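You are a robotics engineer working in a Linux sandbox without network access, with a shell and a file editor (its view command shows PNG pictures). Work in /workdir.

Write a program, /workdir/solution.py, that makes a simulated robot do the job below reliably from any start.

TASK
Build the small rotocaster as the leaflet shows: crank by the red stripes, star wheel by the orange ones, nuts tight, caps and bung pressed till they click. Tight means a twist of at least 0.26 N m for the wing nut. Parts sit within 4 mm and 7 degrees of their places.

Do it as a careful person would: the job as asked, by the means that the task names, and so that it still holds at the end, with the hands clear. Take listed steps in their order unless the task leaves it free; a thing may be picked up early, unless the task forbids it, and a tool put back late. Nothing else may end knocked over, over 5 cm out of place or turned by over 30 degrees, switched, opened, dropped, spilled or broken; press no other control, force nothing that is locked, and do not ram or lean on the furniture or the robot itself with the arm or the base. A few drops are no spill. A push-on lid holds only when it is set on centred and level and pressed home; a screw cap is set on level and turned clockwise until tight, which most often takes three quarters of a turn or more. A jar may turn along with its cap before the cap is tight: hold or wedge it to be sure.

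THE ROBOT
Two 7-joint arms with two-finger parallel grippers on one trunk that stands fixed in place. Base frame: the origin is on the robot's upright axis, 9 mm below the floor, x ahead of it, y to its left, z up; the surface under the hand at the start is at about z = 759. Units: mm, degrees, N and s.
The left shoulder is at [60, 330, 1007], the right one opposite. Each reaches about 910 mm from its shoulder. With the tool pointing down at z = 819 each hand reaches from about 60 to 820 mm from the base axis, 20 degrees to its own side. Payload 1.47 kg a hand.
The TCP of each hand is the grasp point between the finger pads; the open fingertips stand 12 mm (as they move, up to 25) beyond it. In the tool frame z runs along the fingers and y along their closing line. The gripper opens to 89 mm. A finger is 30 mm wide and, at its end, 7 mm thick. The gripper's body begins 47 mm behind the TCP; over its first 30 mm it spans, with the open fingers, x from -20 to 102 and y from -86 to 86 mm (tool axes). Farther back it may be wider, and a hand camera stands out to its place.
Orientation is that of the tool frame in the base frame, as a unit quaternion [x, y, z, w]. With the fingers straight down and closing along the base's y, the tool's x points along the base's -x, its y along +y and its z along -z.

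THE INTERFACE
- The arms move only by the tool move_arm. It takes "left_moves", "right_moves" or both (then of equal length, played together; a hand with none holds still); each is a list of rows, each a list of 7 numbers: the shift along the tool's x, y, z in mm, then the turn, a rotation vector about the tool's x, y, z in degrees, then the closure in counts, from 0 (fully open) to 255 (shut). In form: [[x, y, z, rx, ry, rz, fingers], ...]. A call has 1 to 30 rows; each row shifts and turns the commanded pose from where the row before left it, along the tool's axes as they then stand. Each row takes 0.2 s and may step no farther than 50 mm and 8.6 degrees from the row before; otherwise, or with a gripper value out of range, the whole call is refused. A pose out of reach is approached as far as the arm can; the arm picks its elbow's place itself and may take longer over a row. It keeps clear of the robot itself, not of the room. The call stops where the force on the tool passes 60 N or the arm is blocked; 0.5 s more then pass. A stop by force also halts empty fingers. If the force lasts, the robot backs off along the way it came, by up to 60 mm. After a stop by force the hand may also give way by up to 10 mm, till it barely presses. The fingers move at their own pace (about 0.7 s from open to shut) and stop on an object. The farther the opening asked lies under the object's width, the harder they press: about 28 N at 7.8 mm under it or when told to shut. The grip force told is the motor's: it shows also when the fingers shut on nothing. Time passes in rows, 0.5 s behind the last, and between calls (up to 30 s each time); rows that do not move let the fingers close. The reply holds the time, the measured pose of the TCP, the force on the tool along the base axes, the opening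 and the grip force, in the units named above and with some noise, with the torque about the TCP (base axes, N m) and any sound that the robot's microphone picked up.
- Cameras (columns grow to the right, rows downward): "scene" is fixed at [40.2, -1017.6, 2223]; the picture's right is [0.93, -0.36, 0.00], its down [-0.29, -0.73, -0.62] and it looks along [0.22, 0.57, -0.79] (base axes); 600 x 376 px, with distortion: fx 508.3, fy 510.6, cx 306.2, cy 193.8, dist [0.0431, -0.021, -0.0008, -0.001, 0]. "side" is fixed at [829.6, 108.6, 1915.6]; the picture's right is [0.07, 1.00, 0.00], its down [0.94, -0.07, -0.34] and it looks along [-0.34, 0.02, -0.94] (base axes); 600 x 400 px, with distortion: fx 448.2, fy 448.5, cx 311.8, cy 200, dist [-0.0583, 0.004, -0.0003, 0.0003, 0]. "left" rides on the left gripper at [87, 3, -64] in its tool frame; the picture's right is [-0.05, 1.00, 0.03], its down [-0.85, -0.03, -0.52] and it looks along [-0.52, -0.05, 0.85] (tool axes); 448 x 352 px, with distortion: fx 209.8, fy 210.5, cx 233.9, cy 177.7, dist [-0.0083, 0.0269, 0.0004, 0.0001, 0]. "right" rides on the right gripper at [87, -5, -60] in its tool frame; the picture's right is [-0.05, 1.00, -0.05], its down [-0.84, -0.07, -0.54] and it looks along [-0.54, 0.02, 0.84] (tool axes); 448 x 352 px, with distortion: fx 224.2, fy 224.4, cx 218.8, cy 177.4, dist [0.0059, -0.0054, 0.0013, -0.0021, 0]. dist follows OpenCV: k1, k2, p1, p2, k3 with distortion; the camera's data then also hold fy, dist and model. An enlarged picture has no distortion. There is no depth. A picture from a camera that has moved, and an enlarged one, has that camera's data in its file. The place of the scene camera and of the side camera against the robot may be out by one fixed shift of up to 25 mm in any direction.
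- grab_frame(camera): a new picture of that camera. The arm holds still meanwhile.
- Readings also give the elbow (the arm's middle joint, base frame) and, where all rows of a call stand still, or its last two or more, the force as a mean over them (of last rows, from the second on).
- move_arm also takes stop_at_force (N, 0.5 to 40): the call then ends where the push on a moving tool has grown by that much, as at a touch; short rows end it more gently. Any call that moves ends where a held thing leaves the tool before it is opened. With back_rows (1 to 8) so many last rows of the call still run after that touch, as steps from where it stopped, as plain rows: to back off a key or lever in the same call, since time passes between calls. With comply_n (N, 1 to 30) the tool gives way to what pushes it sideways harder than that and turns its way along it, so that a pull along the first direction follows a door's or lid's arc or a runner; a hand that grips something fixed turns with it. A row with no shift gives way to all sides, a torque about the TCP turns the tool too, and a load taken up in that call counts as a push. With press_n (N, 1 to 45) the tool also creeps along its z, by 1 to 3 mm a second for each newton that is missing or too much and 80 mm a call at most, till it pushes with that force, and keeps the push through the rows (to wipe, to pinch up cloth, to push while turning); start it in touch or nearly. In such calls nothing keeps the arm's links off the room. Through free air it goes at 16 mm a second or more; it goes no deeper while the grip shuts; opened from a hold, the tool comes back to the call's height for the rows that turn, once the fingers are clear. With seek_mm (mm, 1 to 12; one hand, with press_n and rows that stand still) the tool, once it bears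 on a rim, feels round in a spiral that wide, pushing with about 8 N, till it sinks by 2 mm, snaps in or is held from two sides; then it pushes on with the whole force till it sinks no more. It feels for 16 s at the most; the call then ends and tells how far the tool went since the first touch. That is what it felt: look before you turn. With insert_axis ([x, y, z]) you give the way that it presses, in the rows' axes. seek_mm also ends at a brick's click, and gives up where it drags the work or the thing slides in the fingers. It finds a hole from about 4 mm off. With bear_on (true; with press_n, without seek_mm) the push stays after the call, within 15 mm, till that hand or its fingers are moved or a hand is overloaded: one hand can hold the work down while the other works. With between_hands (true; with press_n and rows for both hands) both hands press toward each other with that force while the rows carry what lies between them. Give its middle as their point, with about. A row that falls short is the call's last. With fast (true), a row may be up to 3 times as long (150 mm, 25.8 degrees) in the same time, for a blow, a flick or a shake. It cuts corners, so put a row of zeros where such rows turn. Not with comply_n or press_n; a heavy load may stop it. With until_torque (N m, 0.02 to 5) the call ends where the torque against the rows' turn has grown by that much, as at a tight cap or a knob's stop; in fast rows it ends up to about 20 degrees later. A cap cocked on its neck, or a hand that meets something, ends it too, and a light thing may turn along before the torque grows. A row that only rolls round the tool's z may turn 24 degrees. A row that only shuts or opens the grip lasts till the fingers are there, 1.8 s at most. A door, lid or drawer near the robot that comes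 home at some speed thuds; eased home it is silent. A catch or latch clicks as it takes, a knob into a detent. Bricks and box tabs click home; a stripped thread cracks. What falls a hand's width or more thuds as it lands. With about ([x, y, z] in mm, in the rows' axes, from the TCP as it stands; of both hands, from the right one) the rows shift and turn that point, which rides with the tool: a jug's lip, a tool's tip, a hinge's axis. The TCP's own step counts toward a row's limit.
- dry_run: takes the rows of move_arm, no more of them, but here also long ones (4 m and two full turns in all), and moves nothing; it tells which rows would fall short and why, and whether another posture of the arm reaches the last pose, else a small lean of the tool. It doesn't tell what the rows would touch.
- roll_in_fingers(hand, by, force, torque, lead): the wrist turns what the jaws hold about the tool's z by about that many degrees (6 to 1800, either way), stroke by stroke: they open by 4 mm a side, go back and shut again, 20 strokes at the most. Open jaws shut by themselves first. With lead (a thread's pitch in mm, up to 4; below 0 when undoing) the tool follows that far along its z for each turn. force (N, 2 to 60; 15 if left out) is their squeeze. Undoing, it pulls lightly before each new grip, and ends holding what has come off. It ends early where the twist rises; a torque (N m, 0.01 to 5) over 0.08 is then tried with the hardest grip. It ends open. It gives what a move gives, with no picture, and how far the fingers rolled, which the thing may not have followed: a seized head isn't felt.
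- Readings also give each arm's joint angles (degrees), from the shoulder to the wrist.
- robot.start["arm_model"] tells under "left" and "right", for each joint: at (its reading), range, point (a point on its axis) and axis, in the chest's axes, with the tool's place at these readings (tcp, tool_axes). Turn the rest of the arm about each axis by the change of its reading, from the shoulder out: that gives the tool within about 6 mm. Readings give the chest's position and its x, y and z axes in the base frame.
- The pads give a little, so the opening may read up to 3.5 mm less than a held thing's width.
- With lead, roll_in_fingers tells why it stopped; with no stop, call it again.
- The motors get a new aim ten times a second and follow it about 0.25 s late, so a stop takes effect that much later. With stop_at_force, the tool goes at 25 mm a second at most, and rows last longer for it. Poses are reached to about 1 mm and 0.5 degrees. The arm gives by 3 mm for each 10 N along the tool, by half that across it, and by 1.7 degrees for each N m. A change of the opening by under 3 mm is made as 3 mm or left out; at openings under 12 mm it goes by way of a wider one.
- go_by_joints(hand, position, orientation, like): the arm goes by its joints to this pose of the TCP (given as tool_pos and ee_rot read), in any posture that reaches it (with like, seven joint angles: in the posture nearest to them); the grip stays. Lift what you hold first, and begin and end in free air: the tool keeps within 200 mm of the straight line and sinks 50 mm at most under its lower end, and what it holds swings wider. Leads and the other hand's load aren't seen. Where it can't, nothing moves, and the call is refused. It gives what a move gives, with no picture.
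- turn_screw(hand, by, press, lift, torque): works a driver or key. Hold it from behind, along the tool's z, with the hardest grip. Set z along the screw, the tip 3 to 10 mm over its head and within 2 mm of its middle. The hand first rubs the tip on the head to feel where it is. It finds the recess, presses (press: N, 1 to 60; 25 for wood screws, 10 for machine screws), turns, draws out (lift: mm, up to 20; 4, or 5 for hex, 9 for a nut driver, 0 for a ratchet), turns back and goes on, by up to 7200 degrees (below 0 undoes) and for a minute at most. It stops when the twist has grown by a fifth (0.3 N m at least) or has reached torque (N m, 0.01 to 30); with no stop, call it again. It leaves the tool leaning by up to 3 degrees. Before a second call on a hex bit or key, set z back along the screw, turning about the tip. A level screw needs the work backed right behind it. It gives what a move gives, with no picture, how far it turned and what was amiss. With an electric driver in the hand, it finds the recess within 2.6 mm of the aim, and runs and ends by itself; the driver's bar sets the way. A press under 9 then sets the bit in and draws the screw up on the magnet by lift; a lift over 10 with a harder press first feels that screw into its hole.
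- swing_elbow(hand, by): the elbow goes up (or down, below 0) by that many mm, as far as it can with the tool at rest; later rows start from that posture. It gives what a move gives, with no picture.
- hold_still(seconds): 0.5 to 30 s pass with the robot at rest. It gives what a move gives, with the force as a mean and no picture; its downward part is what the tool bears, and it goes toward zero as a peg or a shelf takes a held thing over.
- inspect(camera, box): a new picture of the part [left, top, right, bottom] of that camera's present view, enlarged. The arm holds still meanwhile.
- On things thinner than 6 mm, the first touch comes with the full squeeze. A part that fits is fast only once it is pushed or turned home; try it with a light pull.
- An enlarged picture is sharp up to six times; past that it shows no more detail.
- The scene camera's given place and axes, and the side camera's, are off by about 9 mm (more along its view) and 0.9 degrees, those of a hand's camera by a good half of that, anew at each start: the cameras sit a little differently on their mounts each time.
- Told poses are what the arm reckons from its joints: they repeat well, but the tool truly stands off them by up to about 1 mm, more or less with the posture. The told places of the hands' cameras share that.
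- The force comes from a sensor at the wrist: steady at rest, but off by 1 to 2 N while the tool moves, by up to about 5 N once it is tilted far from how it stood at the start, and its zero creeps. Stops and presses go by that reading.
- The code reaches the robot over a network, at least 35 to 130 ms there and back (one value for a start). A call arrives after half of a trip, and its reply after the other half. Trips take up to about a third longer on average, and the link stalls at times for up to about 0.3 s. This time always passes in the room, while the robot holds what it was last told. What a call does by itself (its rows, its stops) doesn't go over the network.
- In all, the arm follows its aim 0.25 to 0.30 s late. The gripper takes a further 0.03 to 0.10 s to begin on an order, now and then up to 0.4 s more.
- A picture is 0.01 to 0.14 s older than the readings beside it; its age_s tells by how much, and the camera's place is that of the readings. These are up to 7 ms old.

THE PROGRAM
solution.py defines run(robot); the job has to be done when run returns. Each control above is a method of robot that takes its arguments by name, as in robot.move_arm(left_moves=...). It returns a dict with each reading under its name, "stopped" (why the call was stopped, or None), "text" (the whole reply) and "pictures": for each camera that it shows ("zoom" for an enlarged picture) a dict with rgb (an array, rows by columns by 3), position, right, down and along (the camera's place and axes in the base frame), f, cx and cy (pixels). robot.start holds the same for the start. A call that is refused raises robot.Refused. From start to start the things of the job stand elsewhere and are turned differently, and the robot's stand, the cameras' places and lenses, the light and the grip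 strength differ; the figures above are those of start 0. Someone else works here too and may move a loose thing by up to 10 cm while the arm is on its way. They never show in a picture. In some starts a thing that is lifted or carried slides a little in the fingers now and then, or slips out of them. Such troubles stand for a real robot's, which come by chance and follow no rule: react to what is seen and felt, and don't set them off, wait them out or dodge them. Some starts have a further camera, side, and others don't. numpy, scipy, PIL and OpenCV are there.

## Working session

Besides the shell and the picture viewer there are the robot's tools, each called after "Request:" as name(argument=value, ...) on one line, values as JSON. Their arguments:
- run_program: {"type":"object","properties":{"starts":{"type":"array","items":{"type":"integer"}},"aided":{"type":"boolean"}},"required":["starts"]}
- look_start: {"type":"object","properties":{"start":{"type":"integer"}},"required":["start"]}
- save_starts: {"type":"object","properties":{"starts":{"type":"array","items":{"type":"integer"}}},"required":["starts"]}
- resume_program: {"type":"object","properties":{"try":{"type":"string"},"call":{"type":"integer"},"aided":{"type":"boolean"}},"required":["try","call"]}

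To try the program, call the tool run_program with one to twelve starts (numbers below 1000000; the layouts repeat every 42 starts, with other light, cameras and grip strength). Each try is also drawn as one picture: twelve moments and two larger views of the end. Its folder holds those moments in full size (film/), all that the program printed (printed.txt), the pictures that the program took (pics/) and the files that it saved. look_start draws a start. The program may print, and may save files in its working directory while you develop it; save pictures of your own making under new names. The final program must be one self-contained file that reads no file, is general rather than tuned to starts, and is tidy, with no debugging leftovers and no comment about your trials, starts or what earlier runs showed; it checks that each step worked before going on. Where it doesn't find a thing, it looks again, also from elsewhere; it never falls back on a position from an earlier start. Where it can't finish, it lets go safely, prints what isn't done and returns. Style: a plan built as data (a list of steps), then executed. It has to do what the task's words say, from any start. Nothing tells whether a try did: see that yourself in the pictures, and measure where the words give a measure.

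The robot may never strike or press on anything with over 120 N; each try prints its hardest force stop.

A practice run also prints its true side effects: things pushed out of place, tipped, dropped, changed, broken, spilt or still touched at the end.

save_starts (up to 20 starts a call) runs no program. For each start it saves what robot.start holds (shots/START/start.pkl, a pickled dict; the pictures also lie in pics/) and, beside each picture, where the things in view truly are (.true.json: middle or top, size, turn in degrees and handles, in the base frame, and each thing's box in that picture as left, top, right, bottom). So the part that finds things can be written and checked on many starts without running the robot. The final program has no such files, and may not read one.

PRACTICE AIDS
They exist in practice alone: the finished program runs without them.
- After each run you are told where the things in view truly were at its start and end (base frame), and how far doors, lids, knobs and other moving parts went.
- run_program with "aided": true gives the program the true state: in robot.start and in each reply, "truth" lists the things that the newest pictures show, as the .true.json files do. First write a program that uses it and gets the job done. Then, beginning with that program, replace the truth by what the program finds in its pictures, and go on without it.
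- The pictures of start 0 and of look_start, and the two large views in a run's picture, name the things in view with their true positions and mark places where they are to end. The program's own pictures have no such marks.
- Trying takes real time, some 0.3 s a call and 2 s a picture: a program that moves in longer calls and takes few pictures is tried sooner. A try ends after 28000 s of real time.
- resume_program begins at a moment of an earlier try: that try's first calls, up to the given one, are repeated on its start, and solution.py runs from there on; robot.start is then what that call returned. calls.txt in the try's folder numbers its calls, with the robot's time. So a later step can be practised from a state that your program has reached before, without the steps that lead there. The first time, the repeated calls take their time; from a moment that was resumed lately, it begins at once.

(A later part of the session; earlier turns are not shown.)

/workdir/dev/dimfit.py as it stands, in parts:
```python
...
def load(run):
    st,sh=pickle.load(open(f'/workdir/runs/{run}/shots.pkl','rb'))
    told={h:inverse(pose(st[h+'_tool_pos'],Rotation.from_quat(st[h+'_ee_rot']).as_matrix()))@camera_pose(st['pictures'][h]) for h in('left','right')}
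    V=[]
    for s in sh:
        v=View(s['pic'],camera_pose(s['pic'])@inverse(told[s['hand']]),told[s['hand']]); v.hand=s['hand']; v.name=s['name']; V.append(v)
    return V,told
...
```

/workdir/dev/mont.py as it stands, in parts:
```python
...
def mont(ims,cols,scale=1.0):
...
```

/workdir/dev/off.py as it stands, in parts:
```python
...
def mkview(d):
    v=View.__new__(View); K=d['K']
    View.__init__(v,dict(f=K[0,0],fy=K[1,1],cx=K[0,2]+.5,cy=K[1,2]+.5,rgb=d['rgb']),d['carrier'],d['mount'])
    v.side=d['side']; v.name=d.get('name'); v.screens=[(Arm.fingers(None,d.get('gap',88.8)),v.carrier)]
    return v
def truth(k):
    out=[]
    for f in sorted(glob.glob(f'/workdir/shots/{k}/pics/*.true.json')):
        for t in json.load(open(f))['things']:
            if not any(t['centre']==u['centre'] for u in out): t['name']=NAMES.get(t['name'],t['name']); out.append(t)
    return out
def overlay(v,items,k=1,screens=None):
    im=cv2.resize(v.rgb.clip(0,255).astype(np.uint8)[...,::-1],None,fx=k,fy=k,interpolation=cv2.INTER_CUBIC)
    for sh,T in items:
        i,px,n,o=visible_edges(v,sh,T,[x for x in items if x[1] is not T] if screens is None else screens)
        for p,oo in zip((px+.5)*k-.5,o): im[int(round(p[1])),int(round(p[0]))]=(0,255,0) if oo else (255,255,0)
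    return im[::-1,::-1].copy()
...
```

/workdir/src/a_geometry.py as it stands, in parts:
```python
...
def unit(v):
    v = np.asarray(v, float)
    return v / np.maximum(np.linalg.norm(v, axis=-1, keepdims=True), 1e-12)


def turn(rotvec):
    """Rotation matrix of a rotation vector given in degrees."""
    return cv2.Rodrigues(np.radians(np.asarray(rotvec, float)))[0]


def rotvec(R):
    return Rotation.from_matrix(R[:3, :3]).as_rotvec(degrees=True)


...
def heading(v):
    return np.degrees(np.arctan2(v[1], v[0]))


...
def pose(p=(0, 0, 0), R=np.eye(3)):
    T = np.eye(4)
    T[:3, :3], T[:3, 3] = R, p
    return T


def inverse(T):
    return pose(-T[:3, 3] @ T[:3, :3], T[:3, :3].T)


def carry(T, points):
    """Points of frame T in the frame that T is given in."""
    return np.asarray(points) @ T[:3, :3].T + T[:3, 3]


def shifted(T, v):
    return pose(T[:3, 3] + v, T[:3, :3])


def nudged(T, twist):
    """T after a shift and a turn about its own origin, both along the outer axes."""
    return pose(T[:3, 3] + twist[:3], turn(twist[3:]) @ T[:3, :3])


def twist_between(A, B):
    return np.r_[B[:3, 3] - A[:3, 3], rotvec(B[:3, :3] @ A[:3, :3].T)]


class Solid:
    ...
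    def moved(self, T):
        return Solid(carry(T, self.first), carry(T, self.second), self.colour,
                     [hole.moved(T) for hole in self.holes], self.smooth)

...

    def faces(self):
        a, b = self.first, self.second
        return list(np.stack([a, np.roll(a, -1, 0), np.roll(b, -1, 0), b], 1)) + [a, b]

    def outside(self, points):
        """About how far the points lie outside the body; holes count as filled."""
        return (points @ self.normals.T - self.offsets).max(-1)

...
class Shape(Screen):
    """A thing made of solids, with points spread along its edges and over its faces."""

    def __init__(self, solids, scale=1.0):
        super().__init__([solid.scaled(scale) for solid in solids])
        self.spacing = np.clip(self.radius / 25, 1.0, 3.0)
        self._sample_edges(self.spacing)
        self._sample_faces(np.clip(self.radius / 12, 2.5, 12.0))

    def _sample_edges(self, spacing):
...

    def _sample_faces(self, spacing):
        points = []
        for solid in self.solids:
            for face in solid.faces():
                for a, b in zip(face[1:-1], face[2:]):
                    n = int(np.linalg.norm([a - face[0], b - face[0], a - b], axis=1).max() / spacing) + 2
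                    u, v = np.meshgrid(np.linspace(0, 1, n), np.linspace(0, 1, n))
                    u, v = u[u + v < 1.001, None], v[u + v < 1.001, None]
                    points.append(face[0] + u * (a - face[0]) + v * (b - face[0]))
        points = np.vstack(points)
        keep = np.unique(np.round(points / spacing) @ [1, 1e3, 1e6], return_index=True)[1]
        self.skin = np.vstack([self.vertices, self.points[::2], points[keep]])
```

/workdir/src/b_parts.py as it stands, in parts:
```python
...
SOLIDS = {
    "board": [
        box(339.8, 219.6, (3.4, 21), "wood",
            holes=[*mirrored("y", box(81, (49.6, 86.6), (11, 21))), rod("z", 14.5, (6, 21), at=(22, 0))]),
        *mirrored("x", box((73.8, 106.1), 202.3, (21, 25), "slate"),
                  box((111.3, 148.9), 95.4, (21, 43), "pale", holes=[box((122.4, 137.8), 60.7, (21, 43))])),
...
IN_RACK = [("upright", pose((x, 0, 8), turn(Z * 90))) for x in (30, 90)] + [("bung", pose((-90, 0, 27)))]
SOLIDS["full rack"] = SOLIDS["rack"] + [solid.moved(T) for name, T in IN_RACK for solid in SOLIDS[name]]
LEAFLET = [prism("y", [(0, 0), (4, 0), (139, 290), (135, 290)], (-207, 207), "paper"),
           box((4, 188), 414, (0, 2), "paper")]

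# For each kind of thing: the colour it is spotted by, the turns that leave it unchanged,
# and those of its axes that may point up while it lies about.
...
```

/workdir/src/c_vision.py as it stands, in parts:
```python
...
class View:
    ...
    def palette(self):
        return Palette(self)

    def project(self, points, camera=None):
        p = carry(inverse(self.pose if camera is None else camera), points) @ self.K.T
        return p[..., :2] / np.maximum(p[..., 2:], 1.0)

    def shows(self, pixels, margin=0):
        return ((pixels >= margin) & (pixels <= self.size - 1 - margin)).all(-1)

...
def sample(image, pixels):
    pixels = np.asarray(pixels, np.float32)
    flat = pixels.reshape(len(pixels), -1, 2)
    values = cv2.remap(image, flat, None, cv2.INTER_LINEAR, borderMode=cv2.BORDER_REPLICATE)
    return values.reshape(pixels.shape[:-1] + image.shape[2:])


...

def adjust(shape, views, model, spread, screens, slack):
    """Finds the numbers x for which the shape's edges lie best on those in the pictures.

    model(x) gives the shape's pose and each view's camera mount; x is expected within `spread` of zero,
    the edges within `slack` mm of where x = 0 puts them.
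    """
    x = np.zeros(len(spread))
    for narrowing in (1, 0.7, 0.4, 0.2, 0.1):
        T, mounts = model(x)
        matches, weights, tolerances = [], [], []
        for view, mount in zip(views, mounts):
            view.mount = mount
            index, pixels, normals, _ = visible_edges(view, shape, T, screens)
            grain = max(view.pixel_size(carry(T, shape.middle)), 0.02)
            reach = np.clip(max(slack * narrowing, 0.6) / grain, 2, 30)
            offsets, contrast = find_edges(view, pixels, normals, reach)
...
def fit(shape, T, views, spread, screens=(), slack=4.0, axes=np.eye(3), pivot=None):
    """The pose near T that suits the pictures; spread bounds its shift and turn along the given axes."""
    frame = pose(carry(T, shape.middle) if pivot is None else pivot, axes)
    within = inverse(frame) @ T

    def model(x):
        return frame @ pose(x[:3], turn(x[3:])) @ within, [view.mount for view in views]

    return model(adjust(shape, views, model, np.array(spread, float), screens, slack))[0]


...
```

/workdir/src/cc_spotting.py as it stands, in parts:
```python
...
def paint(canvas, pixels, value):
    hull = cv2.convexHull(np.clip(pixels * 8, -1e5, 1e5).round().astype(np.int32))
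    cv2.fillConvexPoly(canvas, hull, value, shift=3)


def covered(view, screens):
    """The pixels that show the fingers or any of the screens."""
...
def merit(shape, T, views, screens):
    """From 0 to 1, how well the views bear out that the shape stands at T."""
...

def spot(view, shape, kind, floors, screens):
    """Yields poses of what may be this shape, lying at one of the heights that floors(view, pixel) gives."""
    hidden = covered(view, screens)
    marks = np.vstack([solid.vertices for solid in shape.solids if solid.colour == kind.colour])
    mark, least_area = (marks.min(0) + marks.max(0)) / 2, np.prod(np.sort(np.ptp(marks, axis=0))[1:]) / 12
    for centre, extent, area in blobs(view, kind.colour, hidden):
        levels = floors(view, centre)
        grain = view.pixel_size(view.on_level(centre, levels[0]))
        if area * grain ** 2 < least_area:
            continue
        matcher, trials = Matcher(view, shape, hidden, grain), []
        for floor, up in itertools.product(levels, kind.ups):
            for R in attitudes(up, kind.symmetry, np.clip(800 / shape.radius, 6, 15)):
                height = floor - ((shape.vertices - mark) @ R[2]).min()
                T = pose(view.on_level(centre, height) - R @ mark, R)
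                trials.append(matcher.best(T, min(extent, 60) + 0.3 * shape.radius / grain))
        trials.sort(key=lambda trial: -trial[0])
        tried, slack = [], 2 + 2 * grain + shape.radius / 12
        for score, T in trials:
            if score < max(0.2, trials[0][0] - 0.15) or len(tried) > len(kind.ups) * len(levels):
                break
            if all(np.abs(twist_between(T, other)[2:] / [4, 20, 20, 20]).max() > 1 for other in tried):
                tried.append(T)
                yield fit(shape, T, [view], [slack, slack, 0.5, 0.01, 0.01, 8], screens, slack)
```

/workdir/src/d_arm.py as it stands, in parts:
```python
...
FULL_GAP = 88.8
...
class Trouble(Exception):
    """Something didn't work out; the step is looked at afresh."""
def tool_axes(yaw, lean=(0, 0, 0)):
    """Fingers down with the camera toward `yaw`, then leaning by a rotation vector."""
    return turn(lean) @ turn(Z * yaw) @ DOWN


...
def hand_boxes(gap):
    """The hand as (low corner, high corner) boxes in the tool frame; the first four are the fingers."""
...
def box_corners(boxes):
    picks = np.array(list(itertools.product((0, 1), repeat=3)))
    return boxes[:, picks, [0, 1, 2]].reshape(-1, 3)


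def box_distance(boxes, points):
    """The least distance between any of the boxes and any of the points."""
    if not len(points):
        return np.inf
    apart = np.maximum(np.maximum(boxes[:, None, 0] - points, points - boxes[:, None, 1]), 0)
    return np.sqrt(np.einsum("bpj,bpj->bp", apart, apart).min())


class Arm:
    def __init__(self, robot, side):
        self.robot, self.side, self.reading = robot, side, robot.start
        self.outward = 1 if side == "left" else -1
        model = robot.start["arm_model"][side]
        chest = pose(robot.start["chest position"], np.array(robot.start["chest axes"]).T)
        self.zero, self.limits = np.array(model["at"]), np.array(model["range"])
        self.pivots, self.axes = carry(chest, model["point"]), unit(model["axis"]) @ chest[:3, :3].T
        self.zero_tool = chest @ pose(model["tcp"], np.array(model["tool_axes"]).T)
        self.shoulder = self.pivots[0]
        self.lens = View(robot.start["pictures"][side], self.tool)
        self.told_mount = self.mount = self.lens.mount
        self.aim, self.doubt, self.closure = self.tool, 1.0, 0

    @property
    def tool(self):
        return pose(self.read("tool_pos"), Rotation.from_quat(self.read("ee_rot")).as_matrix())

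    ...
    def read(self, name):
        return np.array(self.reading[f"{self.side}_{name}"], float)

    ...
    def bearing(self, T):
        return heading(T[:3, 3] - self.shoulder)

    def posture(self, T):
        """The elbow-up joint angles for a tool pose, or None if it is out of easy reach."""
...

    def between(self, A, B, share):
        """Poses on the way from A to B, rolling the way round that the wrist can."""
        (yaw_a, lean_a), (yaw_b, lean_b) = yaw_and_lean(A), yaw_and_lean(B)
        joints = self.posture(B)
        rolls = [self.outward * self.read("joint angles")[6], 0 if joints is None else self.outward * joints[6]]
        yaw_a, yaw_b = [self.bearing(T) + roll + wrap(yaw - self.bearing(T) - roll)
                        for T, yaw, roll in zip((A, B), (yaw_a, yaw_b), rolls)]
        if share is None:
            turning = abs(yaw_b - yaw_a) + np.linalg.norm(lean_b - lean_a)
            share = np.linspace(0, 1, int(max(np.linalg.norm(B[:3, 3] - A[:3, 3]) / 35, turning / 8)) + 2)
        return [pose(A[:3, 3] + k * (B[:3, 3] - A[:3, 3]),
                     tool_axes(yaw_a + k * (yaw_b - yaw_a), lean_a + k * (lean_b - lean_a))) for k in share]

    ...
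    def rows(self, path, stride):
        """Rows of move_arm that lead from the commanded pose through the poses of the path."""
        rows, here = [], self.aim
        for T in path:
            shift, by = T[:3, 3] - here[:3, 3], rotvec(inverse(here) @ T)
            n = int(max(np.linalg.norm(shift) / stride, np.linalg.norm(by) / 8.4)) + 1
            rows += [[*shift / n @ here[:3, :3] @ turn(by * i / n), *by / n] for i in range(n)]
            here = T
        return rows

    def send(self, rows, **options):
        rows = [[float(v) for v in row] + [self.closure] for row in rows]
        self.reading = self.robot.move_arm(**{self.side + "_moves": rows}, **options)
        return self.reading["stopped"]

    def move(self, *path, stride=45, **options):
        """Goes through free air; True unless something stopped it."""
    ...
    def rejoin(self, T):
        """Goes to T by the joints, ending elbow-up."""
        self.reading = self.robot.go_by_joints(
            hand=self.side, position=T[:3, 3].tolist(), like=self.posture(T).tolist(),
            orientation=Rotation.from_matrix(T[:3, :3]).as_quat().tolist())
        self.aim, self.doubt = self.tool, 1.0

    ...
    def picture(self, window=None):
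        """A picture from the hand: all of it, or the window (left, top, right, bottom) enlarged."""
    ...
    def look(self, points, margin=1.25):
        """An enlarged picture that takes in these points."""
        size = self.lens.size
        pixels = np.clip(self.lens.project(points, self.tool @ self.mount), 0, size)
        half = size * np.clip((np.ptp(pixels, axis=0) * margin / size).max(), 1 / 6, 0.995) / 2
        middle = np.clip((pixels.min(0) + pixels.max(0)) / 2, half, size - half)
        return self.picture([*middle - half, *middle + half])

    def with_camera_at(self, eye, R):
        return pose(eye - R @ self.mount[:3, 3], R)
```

```bash
cd /workdir && python3 - <<'E'
p='/workdir/src/a_geometry.py'; t=open(p).read()
t=t[:t.index("    def _sample_faces")].rstrip()+"\n"
t=t.replace('''        self._sample_faces(np.clip(self.radius / 12, 2.5, 12.0))
''','''        self.skin = np.vstack([self.vertices, self.points[::2]])
        self.normals = np.vstack([solid.normals for solid in self.solids])
        self.offsets = np.concatenate([solid.offsets for solid in self.solids])
        self.first_planes = np.cumsum([0] + [len(solid.offsets) for solid in self.solids[:-1]])

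    def outside(self, points):
        """About how far the nearest of the points is from the shape; holes count as filled."""
        return np.maximum.reduceat(points @ self.normals.T - self.offsets, self.first_planes, axis=1).min()
''').replace("along its edges and over its faces","along its edges")
a=t.index("    def faces(self)"); b=t.index("    def outside(self, points):\n        \"\"\"About how far the points")
t=t[:a]+t[b:]
open(p,'w').write(t)
p='/workdir/src/b_parts.py'; t=open(p).read()
t=t[:t.index("# For each kind of thing")]+'''# For each kind of thing: how many there are, the colour it is spotted by, the turns that leave it
# unchanged, the axes that point up as it is laid out, and those that may do so after a fall.
ROUND = [turn(Z * a) for a in range(0, 360, 30)]
SINGLE, HALF_TURN = ROUND[:1], ROUND[::6]
BRICK = [A @ B for A in HALF_TURN for B in (np.eye(3), turn(X * 180))]
Kind = collections.namedtuple("Kind", "count colour symmetry ups odd_ups", defaults=([Z], []))
KINDS = {
    "outer frame": Kind(1, "red", SINGLE),
    "inner frame": Kind(1, "orange", SINGLE),
    "rest": Kind(2, "green", BRICK, [Z], [Y, X]),
    "upright": Kind(2, "pale", HALF_TURN, [Z], [Y]),
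    "bung": Kind(1, "yellow", ROUND, [Z], [X, -Z]),
    "batten": Kind(1, "brown", BRICK, [Z], [Y]),
    "crank": Kind(1, "red", SINGLE, [Z, -Z]),
    "star wheel": Kind(1, "orange", [A @ turn(Y * a) for A in BRICK for a in (0, 90)], [Z, Y]),
    "upper mould": Kind(1, "white", HALF_TURN, [Z], [Y, X, -Z]),
    "lower mould": Kind(1, "white", HALF_TURN, [Z], [Y, X, -Z]),
    "peg": Kind(1, "ochre", [A @ B for A in ROUND for B in BRICK[:2]], [Z], [X]),
    "blue cap": Kind(2, "blue", HALF_TURN, [Z, Y], [X, -Z]),
    "black cap": Kind(2, "black", HALF_TURN, [Z, Y], [X, -Z]),
    "wing nut": Kind(2, "steel", HALF_TURN, [Z], [unit([0, 1, -0.41])]),
}
'''
t=t.replace('''SOLIDS["full rack"] = SOLIDS["rack"] + [solid.moved(T) for name, T in IN_RACK for solid in SOLIDS[name]]
''','''SOLIDS["full rack"] = SOLIDS["rack"] + [solid.moved(T) for name, T in IN_RACK for solid in SOLIDS[name]]
RACK_PLACES = IN_RACK + [("star wheel", pose((-31, 0, 39.2)))]
''')
open(p,'w').write(t)
p='/workdir/src/cc_spotting.py'; t=open(p).read()
t=t.replace('''def spot(view, shape, kind, floors, screens):
    """Yields poses of what may be this shape, lying at one of the heights that floors(view, pixel) gives."""''','''def spot(view, shape, kind, ups, levels, screens):
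    """Yields poses of what may be this shape, lying at one of the levels with one of the axes up."""''')
t=t.replace("        levels = floors(view, centre)\n","").replace("itertools.product(levels, kind.ups)","itertools.product(levels, ups)").replace("len(kind.ups)","len(ups)")
open(p,'w').write(t)
E
cat > src/e_bench.py <<'E'
# ---------------------------------------------------------------------------
# The bench: what stands on it, and how to get about without touching it
# ---------------------------------------------------------------------------

CELL, CORNER, CELLS = 5, np.array([-100, -1000]), (280, 400)
USUAL_TABLE = 750


def cells(points):
    return tuple(np.clip((points[:, :2] - CORNER) / CELL + 0.5, 0, np.array(CELLS) - 1).astype(int).T)


def cell_points(z):
    return np.dstack([*(np.indices(CELLS) * CELL + CORNER[:, None, None]), np.full(CELLS, z)])


@functools.lru_cache(maxsize=None)
def hand_points(gap):
    """Points at most 45 mm apart throughout the hand."""
    return np.vstack([list(itertools.product(*[np.linspace(a, b, int((b - a) / 45) + 2) for a, b in extents.T]))
                      for extents in hand_boxes(gap)])


class Thing:
    def __init__(self, name, shape, T):
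        self.name, self.shape, self.pose, self.built = name, shape, T, False

    @property
    def middle(self):
        return carry(self.pose, self.shape.middle)


class Obstacles:
    """The table, the robot's trunk and some things, as they stand at one moment."""

    def __init__(self, things, table):
        self.things, self.table = things, table
        self.points = np.vstack([np.zeros((1, 3))] + [carry(thing.pose, thing.shape.skin) for thing in things])
        heights = np.full(CELLS, table + (0 if things else 200), np.float32)
        heights[cell_points(0)[..., 0] < 110] = 1080
        np.maximum.at(heights, cells(self.points), self.points[:, 2])
        self.heights = cv2.dilate(heights, cv2.getStructuringElement(cv2.MORPH_ELLIPSE, (13, 13)))

    def clearance(self, T, gap):
        """How far the hand at T keeps from everything, up to 25 mm."""
        boxes = hand_boxes(gap)
        corners = carry(T, box_corners(boxes))
        near = ((self.points > corners.min(0) - 25) & (self.points < corners.max(0) + 25)).all(1)
        room = min(25, corners[:, 2].min() - self.table, box_distance(boxes, carry(inverse(T), self.points[near])))
        for thing in self.things:
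            near = np.linalg.norm(corners - thing.middle, axis=1) < thing.shape.radius + room
            if room > 0 and near.any():
                room = min(room, thing.shape.outside(carry(inverse(thing.pose), corners[near])))
        return room

    def rise(self, T, points):
        """How far the tool must rise from T for these points of its frame to pass over everything."""
        points = carry(T, points)
        return max((self.heights[cells(points)] - points[:, 2]).max() + 22, 0)


class Bench:
    def __init__(self, robot):
        self.arms = [Arm(robot, side) for side in ("left", "right")]
        self.things, self.placed, self.active = [], {}, None
        self.table, self.scale, self.shapes, self.bare = USUAL_TABLE, 1.0, {}, np.zeros(CELLS, np.float32)

    def shape(self, name):
        if (name, self.scale) not in self.shapes:
            self.shapes[name, self.scale] = Shape(LEAFLET) if name == "leaflet" else Shape(SOLIDS[name], self.scale)
        return self.shapes[name, self.scale]

    def sized(self, T):
        """A pose within the nominal kit, for the kit at hand."""
        return pose(T[:3, 3] * self.scale, T[:3, :3])

    def add(self, name, T):
        self.things.append(Thing(name, self.shape(name), T))
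        return self.things[-1]

    def named(self, name):
        return [thing for thing in self.things if thing.name == name]

    def screens(self, *left_out):
        return [(thing.shape, thing.pose) for thing in self.things if thing not in left_out]

    def obstacles(self, *left_out):
        return Obstacles([thing for thing in self.things if thing not in left_out], self.table)

    def route(self, arm, T):
        """Poses that lead up from where the hand is, over everything on the way, and down to T."""
        obstacles, points = self.obstacles(arm.load), np.vstack([hand_points(0), hand_points(int(arm.gap))])
        if arm.load:
            points = np.vstack([points, carry(arm.hold, arm.load.shape.skin[::3])])
        path = arm.between(arm.aim, T)
        rises = np.array([obstacles.rise(P, points) for P in path])
        levels = rises + [P[2, 3] for P in path]
        levels = np.minimum(np.maximum.accumulate(levels), np.maximum.accumulate(levels[::-1])[::-1])
        path = [shifted(P, Z * (level - P[2, 3])) for P, level in zip(path, levels)]
        inner = [arm.within_reach(P) for P in path[1:-1]]
        return [path[0], *[shifted(P, Z * obstacles.rise(P, points)) for P in inner], path[-1], T]

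    def travel(self, arm, T):
        """Takes the hand to T, a pose with free air above it, once the other arm is out of the way."""
        if self.active not in (None, arm):
            self.park(self.active)
        self.active, path = arm, self.route(arm, T)
        if not arm.move(*path[:-1]) or arm.strained():
            if np.linalg.norm(arm.aim[:3, 3] - path[-2][:3, 3]) > 40:
                raise Trouble(f"the {arm.side} arm was held up on its way")
            arm.rejoin(path[-2])
        if path[-2][2, 3] > T[2, 3] + 0.5 and not arm.move(T):
            raise Trouble(f"the {arm.side} hand can't get down to its place")

    def park(self, arm):
        self.travel(arm, arm.parking)
        self.active = None
E
cat > src/f_survey.py <<'E'
# ---------------------------------------------------------------------------
# Looking over the bench
# ---------------------------------------------------------------------------

# Where the cameras look down from, each as (x, y to the arm's own side, height over the table).
FIRST_LOOK = [(400, 500, 440), (660, 450, 440), (640, 150, 440), (420, 130, 440)]
SECOND_LOOK = [(330, 600, 350), (560, 600, 350), (740, 520, 350), (720, 280, 400), (520, 330, 350),
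               (340, 260, 350), (360, 30, 400), (600, 30, 420)]
# Close views of the board, each as (roll, lean sideways, lean outward).
CALIBRATION_LOOKS = [(-135, 0, 0), (-90, 32, 0), (-45, 0, -15), (0, 0, -40), (45, -32, 0), (90, 0, 20), (135, 0, -10)]
CREDIBLE = 0.36


def looking_down(arm, eye):
    """The tool pose that has the camera at the eye, looking about straight down."""
    return arm.with_camera_at(eye, turn(Z * heading(eye - arm.shoulder)) @ tool_axes(0, Y * -36))


def look_over(bench, places):
    views = []
    for arm in sorted(bench.arms, key=lambda arm: arm is not bench.active):
        arm.set_gap(0)
        for x, y, height in places:
            bench.travel(arm, looking_down(arm, np.array([x, y * arm.outward, bench.table + height])))
            views.append(arm.picture())
    return views


def ranked(shape, poses, views, screens, kind):
    """(merit, pose) for the distinct poses among these, each fitted to all views; the best comes first."""
    seen, results = [], []
    for T in poses:
        ups = np.array([R @ T[2, :3] for R in kind.symmetry])
        if not any(np.linalg.norm(carry(T, shape.middle) - carry(U, shape.middle)) < 6 and
                   min(np.linalg.norm(rotvec(U[:3, :3].T @ T[:3, :3] @ R)) for R in kind.symmetry) < 16 for U in seen):
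            T = fit(shape, T, views, [4, 4, 0.5, 0.01, 0.01, 4], screens)
            seen.append(T)
            usual = (ups @ np.array(kind.ups).T).max() > 0.95
            results.append((merit(shape, T, views, screens) * (1 if usual else 0.85), T))
    return sorted(results, key=lambda result: -result[0])


def calibrate(bench, views):
    """Fits the board's place, the kit's size, the table's height and the cameras' mounts together."""
    board, nominal = bench.placed["board"], Shape(SOLIDS["board"])
    spread = np.r_[10, 10, 30, 3, 0.06, np.tile([6, 6, 6, 0.6, 0.6, 0.6], 2), np.full(3 * len(views), 0.4)]
    start = np.r_[np.zeros(5), *[twist_between(arm.told_mount, arm.mount) for arm in bench.arms], 0 * spread[17:]]

    def unpack(x):
        mounts = {arm: nudged(arm.told_mount, twist) for arm, twist in zip(bench.arms, x[5:17].reshape(2, 6))}
        return nudged(board.pose, [*x[:3], 0, 0, x[3]]), bench.scale + x[4], mounts

    def model(x):
        T, scale, mounts = unpack(x)
        return T @ np.diag([scale, scale, scale, 1]), [
            shifted(mounts[view.arm], stray) for view, stray in zip(views, x[17:].reshape(-1, 3))]

    for slack in (25, 8, 2):
        start = adjust(nominal, views, model, spread, bench.screens(board), slack, start)
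    board.pose, bench.scale, mounts = unpack(start)
    for view in views:
        view.mount = view.arm.mount = mounts[view.arm]
    for thing in bench.things:
        thing.shape = bench.shape(thing.name)
        thing.pose = shifted(thing.pose, Z * (board.pose[2, 3] - bench.table) * (thing is not board))
    bench.table = board.pose[2, 3]


def find_board(bench, views):
    """Finds the board while neither its size nor the table's height is known."""
    shape, best = bench.shape("board"), (0.25, None, None)
    for view in views:
        for T in spot(view, shape, Kind(1, "red", SINGLE), [Z], bench.table + np.array([-20, 20]), []):
            for _ in range(2):
                T = fit(shape, T, [view], [20, 20, 30, 0.01, 0.01, 3], slack=16)
            best = max(best, (merit(shape, T, [view], []), T, view.eye), key=lambda entry: entry[0])
    _, T, eye = best
    if T is not None:
        bench.scale = (eye[2] - bench.table) / (eye[2] - T[2, 3])
        bench.placed["board"] = bench.add("board", pose(eye + (T[:3, 3] - eye) * bench.scale, T[:3, :3]))
        calibrate(bench, views)
    return T is not None


def map_table(bench, views):
    """Notes where bare table was seen, and finds the leaflet by the gap that its foot leaves in that."""
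    points = cell_points(bench.table)
    for view in views:
        pixels = view.project(points)
        bare = view.palette["table"] * view.palette.over_table * ~covered(view, [])
        bench.bare = np.maximum(bench.bare, sample(bare, pixels) * view.shows(pixels))
    evidence, best = np.float32(bench.bare > 0.5), (-np.inf, None)
    board = bench.placed["board"]
    paint(evidence, np.array(cells(carry(board.pose, board.shape.vertices))[::-1]).T, 0.6)
    for yaw in range(-30, 31, 3):
        offsets = np.dstack([*(np.indices((121, 121)) - 60) * CELL]) @ turn(Z * yaw)[:2, :2]
        ahead, aside = offsets[..., 0], np.abs(offsets[..., 1])
        zones = [(-2, (ahead > 0) & (ahead < 180) & (aside < 207)), (1, (ahead < 0) & (ahead > -30) & (aside < 207)),
                 (1, (ahead > 0) & (ahead < 150) & (aside > 207) & (aside < 240))]
        scores = cv2.filter2D(evidence, -1, sum(weight * zone / zone.sum() for weight, zone in zones))
        _, score, _, at = cv2.minMaxLoc(scores)
        best = max(best, (score, pose(points[at[::-1]], turn(Z * yaw))), key=lambda entry: entry[0])
    bench.add("leaflet", fit(bench.shape("leaflet"), best[1], views, [8, 8, 0.5, 0.01, 0.01, 2], bench.screens(), 12))


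def find_rack(bench, views):
    shape, kind, screens = bench.shape("full rack"), Kind(1, "wood", SINGLE), bench.screens()
    poses = [T for view in views for T in spot(view, shape, kind, [Z], [bench.table], screens)]
    for score, T in ranked(shape, poses, views, screens, kind)[:1]:
        if score > CREDIBLE:
            bench.add("rack", T)


def candidates(bench, name, views, thorough, left_out=()):
    """(merit, pose) for all that looks like this part and is no other known thing; the best comes first."""
    shape, kind, results = bench.shape(name), KINDS[name], []
    for rack in bench.named("rack"):
        places = [rack.pose @ bench.sized(T) for part, T in RACK_PLACES if part == name]
        results += ranked(shape, places, views, bench.screens(rack, *left_out), kind)
    if thorough or sum(score > CREDIBLE for score, _ in results) < kind.count:
        grounds = [(bench.table, ())] + [(bench.table + 21 * bench.scale, [bench.placed["board"]])] * thorough
        for level, ground in grounds:
            screens, ups = bench.screens(*ground, *left_out), kind.ups + kind.odd_ups * thorough
            poses = [T for view in views for T in spot(view, shape, kind, ups, [level], screens)
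                     if on_board(bench, carry(T, shape.middle)) == bool(ground)]
            results += ranked(shape, poses, views, screens, kind)
    return sorted(results, key=lambda result: -result[0])


def on_board(bench, point):
    board = bench.placed["board"]
    return bool((np.abs(carry(inverse(board.pose), point)) < board.shape.vertices.max(0))[:2].all())


def missing(bench):
    return [name for name, kind in KINDS.items() if len(bench.named(name)) < kind.count]


def find_parts(bench, views, thorough=False):
    """Adds the parts that the views show and that are not known yet."""
    if not bench.named("rack"):
        find_rack(bench, views)
    for name in missing(bench):
        for score, T in candidates(bench, name, views, thorough):
            middle = carry(T, bench.shape(name).middle)
            if score > CREDIBLE and name in missing(bench) and all(
                    np.linalg.norm(middle - other.middle) > min(other.shape.radius, 40) for other in bench.named(name)):
                bench.add(name, T).score = score


def board_close_ups(bench, arm):
    board, obstacles = bench.placed["board"], bench.obstacles()
    toward = turn(Z * arm.bearing(board.pose))
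    for roll, sideways, outward in CALIBRATION_LOOKS:
        R = toward @ tool_axes(roll, (sideways, outward, 0))
        T = arm.with_camera_at(board.middle - 170 * R @ unit([-0.3, 0, 1]), R)
        for _ in range(2):
            T = arm.within_reach(T)
            T = shifted(T, Z * obstacles.rise(shifted(T, -12 * Z), hand_points(0)))
        if arm.posture(T) is not None:
            bench.travel(arm, T)
            yield arm.look(carry(board.pose, board.shape.vertices), 1.0)


def survey(bench):
    """Finds everything on the bench and calibrates the hand cameras."""
    for arm in bench.arms:
        arm.move(shifted(arm.aim, Z * max(1080 - arm.aim[2, 3], 1)))
        arm.rejoin(arm.parking)
    views = look_over(bench, FIRST_LOOK)
    if not find_board(bench, views):
        views += look_over(bench, SECOND_LOOK)
        if not find_board(bench, views):
            raise Trouble("the base board is nowhere to be seen")
    map_table(bench, views)
    find_parts(bench, views)
    calibrate(bench, views + [view for arm in bench.arms[::-1] for view in board_close_ups(bench, arm)])
    for thing in bench.things[1:]:
        thing.pose = fit(thing.shape, thing.pose, views, [4, 4, 0.5, 0.01, 0.01, 2], bench.screens(thing), 6)
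    if missing(bench):
        find_parts(bench, views + look_over(bench, SECOND_LOOK), thorough=True)
E
python3 - <<'E'
p='/workdir/src/c_vision.py'; t=open(p).read()
t=t.replace("def adjust(shape, views, model, spread, screens, slack):","def adjust(shape, views, model, spread, screens, slack, x):").replace("    x = np.zeros(len(spread))\n","").replace("of where x = 0 puts them","of where the given x puts them")
t=t.replace("np.array(spread, float), screens, slack))[0]","np.array(spread, float), screens, slack, np.zeros(6)))[0]")
t=t.replace('''    within = inverse(frame) @ T
''','''    within = inverse(frame) @ T
    views = [view for view in views if view.shows(view.project(carry(T, shape.skin))).any()]
    if not views:
        return T
''')
open(p,'w').write(t)
p='/workdir/src/d_arm.py'; t=open(p).read()
t=t.replace('''        self.aim, self.doubt, self.closure = self.tool, 1.0, 0
''','''        self.aim, self.doubt, self.closure = self.tool, 1.0, 0
        self.parking = pose((260, self.outward * 620, 1120), tool_axes(self.outward * 57))
        self.load, self.hold = None, None
''')
t=t.replace("def between(self, A, B, share):","def between(self, A, B):").replace('''        if share is None:
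            turning = abs(yaw_b - yaw_a) + np.linalg.norm(lean_b - lean_a)
            share = np.linspace(0, 1, int(max(np.linalg.norm(B[:3, 3] - A[:3, 3]) / 35, turning / 8)) + 2)
''','''        turning = np.hypot(yaw_b - yaw_a, np.linalg.norm(lean_b - lean_a))
        share = np.linspace(0, 1, int(max(np.linalg.norm(B[:3, 3] - A[:3, 3]) / 35, turning / 7.5)) + 2)
''')
t=t.replace('''    def between(self''','''    def strained(self):
        """Whether the elbow has wandered far from where it belongs."""
        joints, easy = self.read("joint angles"), self.posture(self.aim)
        return easy is not None and np.abs(joints - easy).max() > 35

    def within_reach(self, T):
        """T, drawn toward the shoulder or pushed off it as far as the wrist needs."""
        wrist = T[:3, 3] - 247 * T[:3, 2] - self.shoulder
        out, farthest = np.hypot(*wrist[:2]), np.sqrt(max(655 ** 2 - wrist[2] ** 2, 250 ** 2))
        if not 210 < out < farthest and self.posture(T) is None:
            return shifted(T, unit(wrist * [1, 1, 0]) * (np.clip(out, 210, farthest) - out))
        return T

    def between(self''')
t=t.replace('''    def send(self''','''    def set_gap(self, gap):
        """The opening that the fingers take from the next move on."""
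        self.closure = int(np.clip(round(255 * (1 - gap / FULL_GAP)), 0, 255))

    def send(self''')
t=t.replace('''        """Goes to T by the joints, ending elbow-up."""
''','''        """Goes to T by the joints, ending elbow-up."""
        if self.posture(T) is None:
            raise Trouble(f"a pose is out of the {self.side} arm's reach")
''')
t=t.replace('''            n = int(max(np.linalg.norm(shift) / stride, np.linalg.norm(by) / 8.4)) + 1
''','''            n = int(np.ceil(max(np.linalg.norm(shift) / stride, np.linalg.norm(by) / 8.4) - 1e-6))
''')
open(p,'w').write(t)
E
cat > dev/log.py <<'E'
import pickle,time as _t
_T0=_t.time(); _V=[]
def _log(*a):
    with open('log.txt','a') as f: print(f'[{_t.time()-_T0:.0f}s c{_N[0]} p{len(_V)}]',*a,file=f)
_N=[0]
np.set_printoptions(precision=2,suppress=True,linewidth=200)
_pic=Arm.picture
def _picture(self,window=None):
    v=_pic(self,window); _N[0]+=1; v.number=len(_V)
    _V.append(dict(name='wide' if window is None else 'zoom',side=self.side,K=v.K,rgb=v.rgb.round().clip(0,255).astype(np.uint8),carrier=v.carrier,mount=self.told_mount,cal=self.mount,gap=self.gap))
    return v
Arm.picture=_picture
_send=Arm.send
def _s(self,rows,**o):
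    r=_send(self,rows,**o); _N[0]+=1
    known=('left_','right_','chest','clock','text','pictures','stopped','left joints','right joints','truth')
    extra={k:v for k,v in self.reading.items() if not k.startswith(known)}
    if r or extra or o: _log(' send',self.side,len(rows),o,'->',(r or '')[:150],extra or '',self.tool[:3,3],'F',self.force,'gap',self.gap)
    return r
Arm.send=_s
_rej=Arm.rejoin
def _r(self,T):
    j=self.read('joint angles'); _rej(self,T); _N[0]+=1; _log(' rejoin',self.side,j,'->',self.read('joint angles'))
Arm.rejoin=_r
def _state(b): return dict(things=[(t.name,t.pose,t.built) for t in b.things],placed={k:b.things.index(t) for k,t in b.placed.items() if t in b.things},table=b.table,scale=b.scale,bare=np.float16(b.bare),mounts=[a.mount for a in b.arms],told=[a.told_mount for a in b.arms],call=_N[0],pic=len(_V))
E
cat > dev/t_survey.py <<'E'
def run(robot):
    b=Bench(robot)
    try:
        survey(b)
        print(round(b.scale,4),round(b.table,1),missing(b),len(_V),round(_t.time()-_T0),round(_t.process_time()))
        for t in b.things: _log(t.name,t.middle,round(getattr(t,'score',0),2),t.pose[2,:3])
        for a in b.arms:
            for g in (88.8,20):
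                a.set_gap(g); b.travel(a,a.within_reach(pose(b.placed['board'].middle+Z*200,tool_axes(a.bearing(b.placed['board'].pose))))); a.send([[0]*6]*4); a.look(carry(a.tool,[[16,50,30],[16,-50,30],[-16,0,-10]]) if g>50 else carry(a.tool,[[16,20,30],[16,-20,30],[-16,0,10]]))
    finally: pickle.dump((_V,[_state(b)]),open('data.pkl','wb'))
E
python3 dev/build.py dev/log.py dev/t_survey.py
cat >> dev/off.py <<'E'
from types import SimpleNamespace as NS
def fakebench(k): return Bench(NS(start=pickle.load(open(f'/workdir/shots/{k}/start.pkl','rb'))))
def compare(b,k):
    tr=truth(k); o=[]
    for t in b.things:
        e=min([np.linalg.norm((t.middle-u['centre'])[:2]) for u in tr if u['name']==t.name],default=-1)
        o.append(f"{t.name[:7]}:{getattr(t,'score',0):.2f}/{e:.0f}".replace('0.','.').replace('/-1',''))
    print(k,round(b.scale,3),round(b.table,1),missing(b),' '.join(o))
E
cat > dev/tmp.py <<'E'
from off import *
ims=[]
for k in map(int,sys.argv[1:]):
    b=fakebench(k); V=[mkview(d) for d in pickle.load(open(f'runs/008_start{k}/views.pkl','rb')) if d['name']=='wide']
    for v in V: v.arm=b.arms[v.side=='right']
    t=time.time(); find_board(b,V); t1=time.time(); map_table(b,V); find_parts(b,V); print(round(t1-t),round(time.time()-t1)); compare(b,k)
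    ims+=[overlay(v,b.screens()) for v in (V[1],V[5],V[6])]+[np.uint8(b.bare*250)]
cv2.imwrite('pics/a.png',mont(ims[:16],4))
E
python3 dev/tmp.py 1 2 7 13
```

```text
10 38
1 1.076 750.3 ['star wheel'] board:.00/4 leaflet:.00 rack:.00 outer f:.65/5 inner f:.59/2 rest:.75/3 rest:.66/2 upright:.54/4 upright:.52/3 bung:.48 batten:.64/4 crank:.51/4 upper m:.64/5 lower m:.57/4 peg:.53/5 blue ca:.66/4 blue ca:.62/87 black c:.58/4 black c:.56/4 wing nu:.44 wing nu:.39
10 37
2 0.981 751.8 [] board:.00/2 leaflet:.00 rack:.00 outer f:.64/2 inner f:.55/1 rest:.69/0 rest:.67/1 upright:.53/2 upright:.52/2 bung:.40 batten:.76/2 crank:.59/2 star wh:.60/2 upper m:.60/2 lower m:.60/2 peg:.56/2 blue ca:.64/2 blue ca:.60/2 black c:.59/78 black c:.56/3 wing nu:.57 wing nu:.48
10 27
7 0.94 734.9 [] board:.00/1 leaflet:.00 rack:.00 outer f:.64/2 inner f:.59/1 rest:.72/1 rest:.43/2 upright:.59/1 upright:.46/2 bung:.61 batten:.64/1 crank:.60/2 star wh:.48/2 upper m:.74/1 lower m:.59/1 peg:.56/2 blue ca:.66/1 blue ca:.65/1 black c:.67/1 black c:.63/214 wing nu:.60 wing nu:.53
11 36
13 1.035 752.6 ['inner frame'] board:.00/2 leaflet:.00 rack:.00 outer f:.67/1 rest:.71/1 rest:.67/0 upright:.53/2 upright:.50/1 bung:.58 batten:.64/1 crank:.60/2 star wh:.67/1 upper m:.63/1 lower m:.54/0 peg:.48/2 blue ca:.68/175 blue ca:.60/1 black c:.65/1 black c:.57/0 wing nu:.48 wing nu:.47
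```

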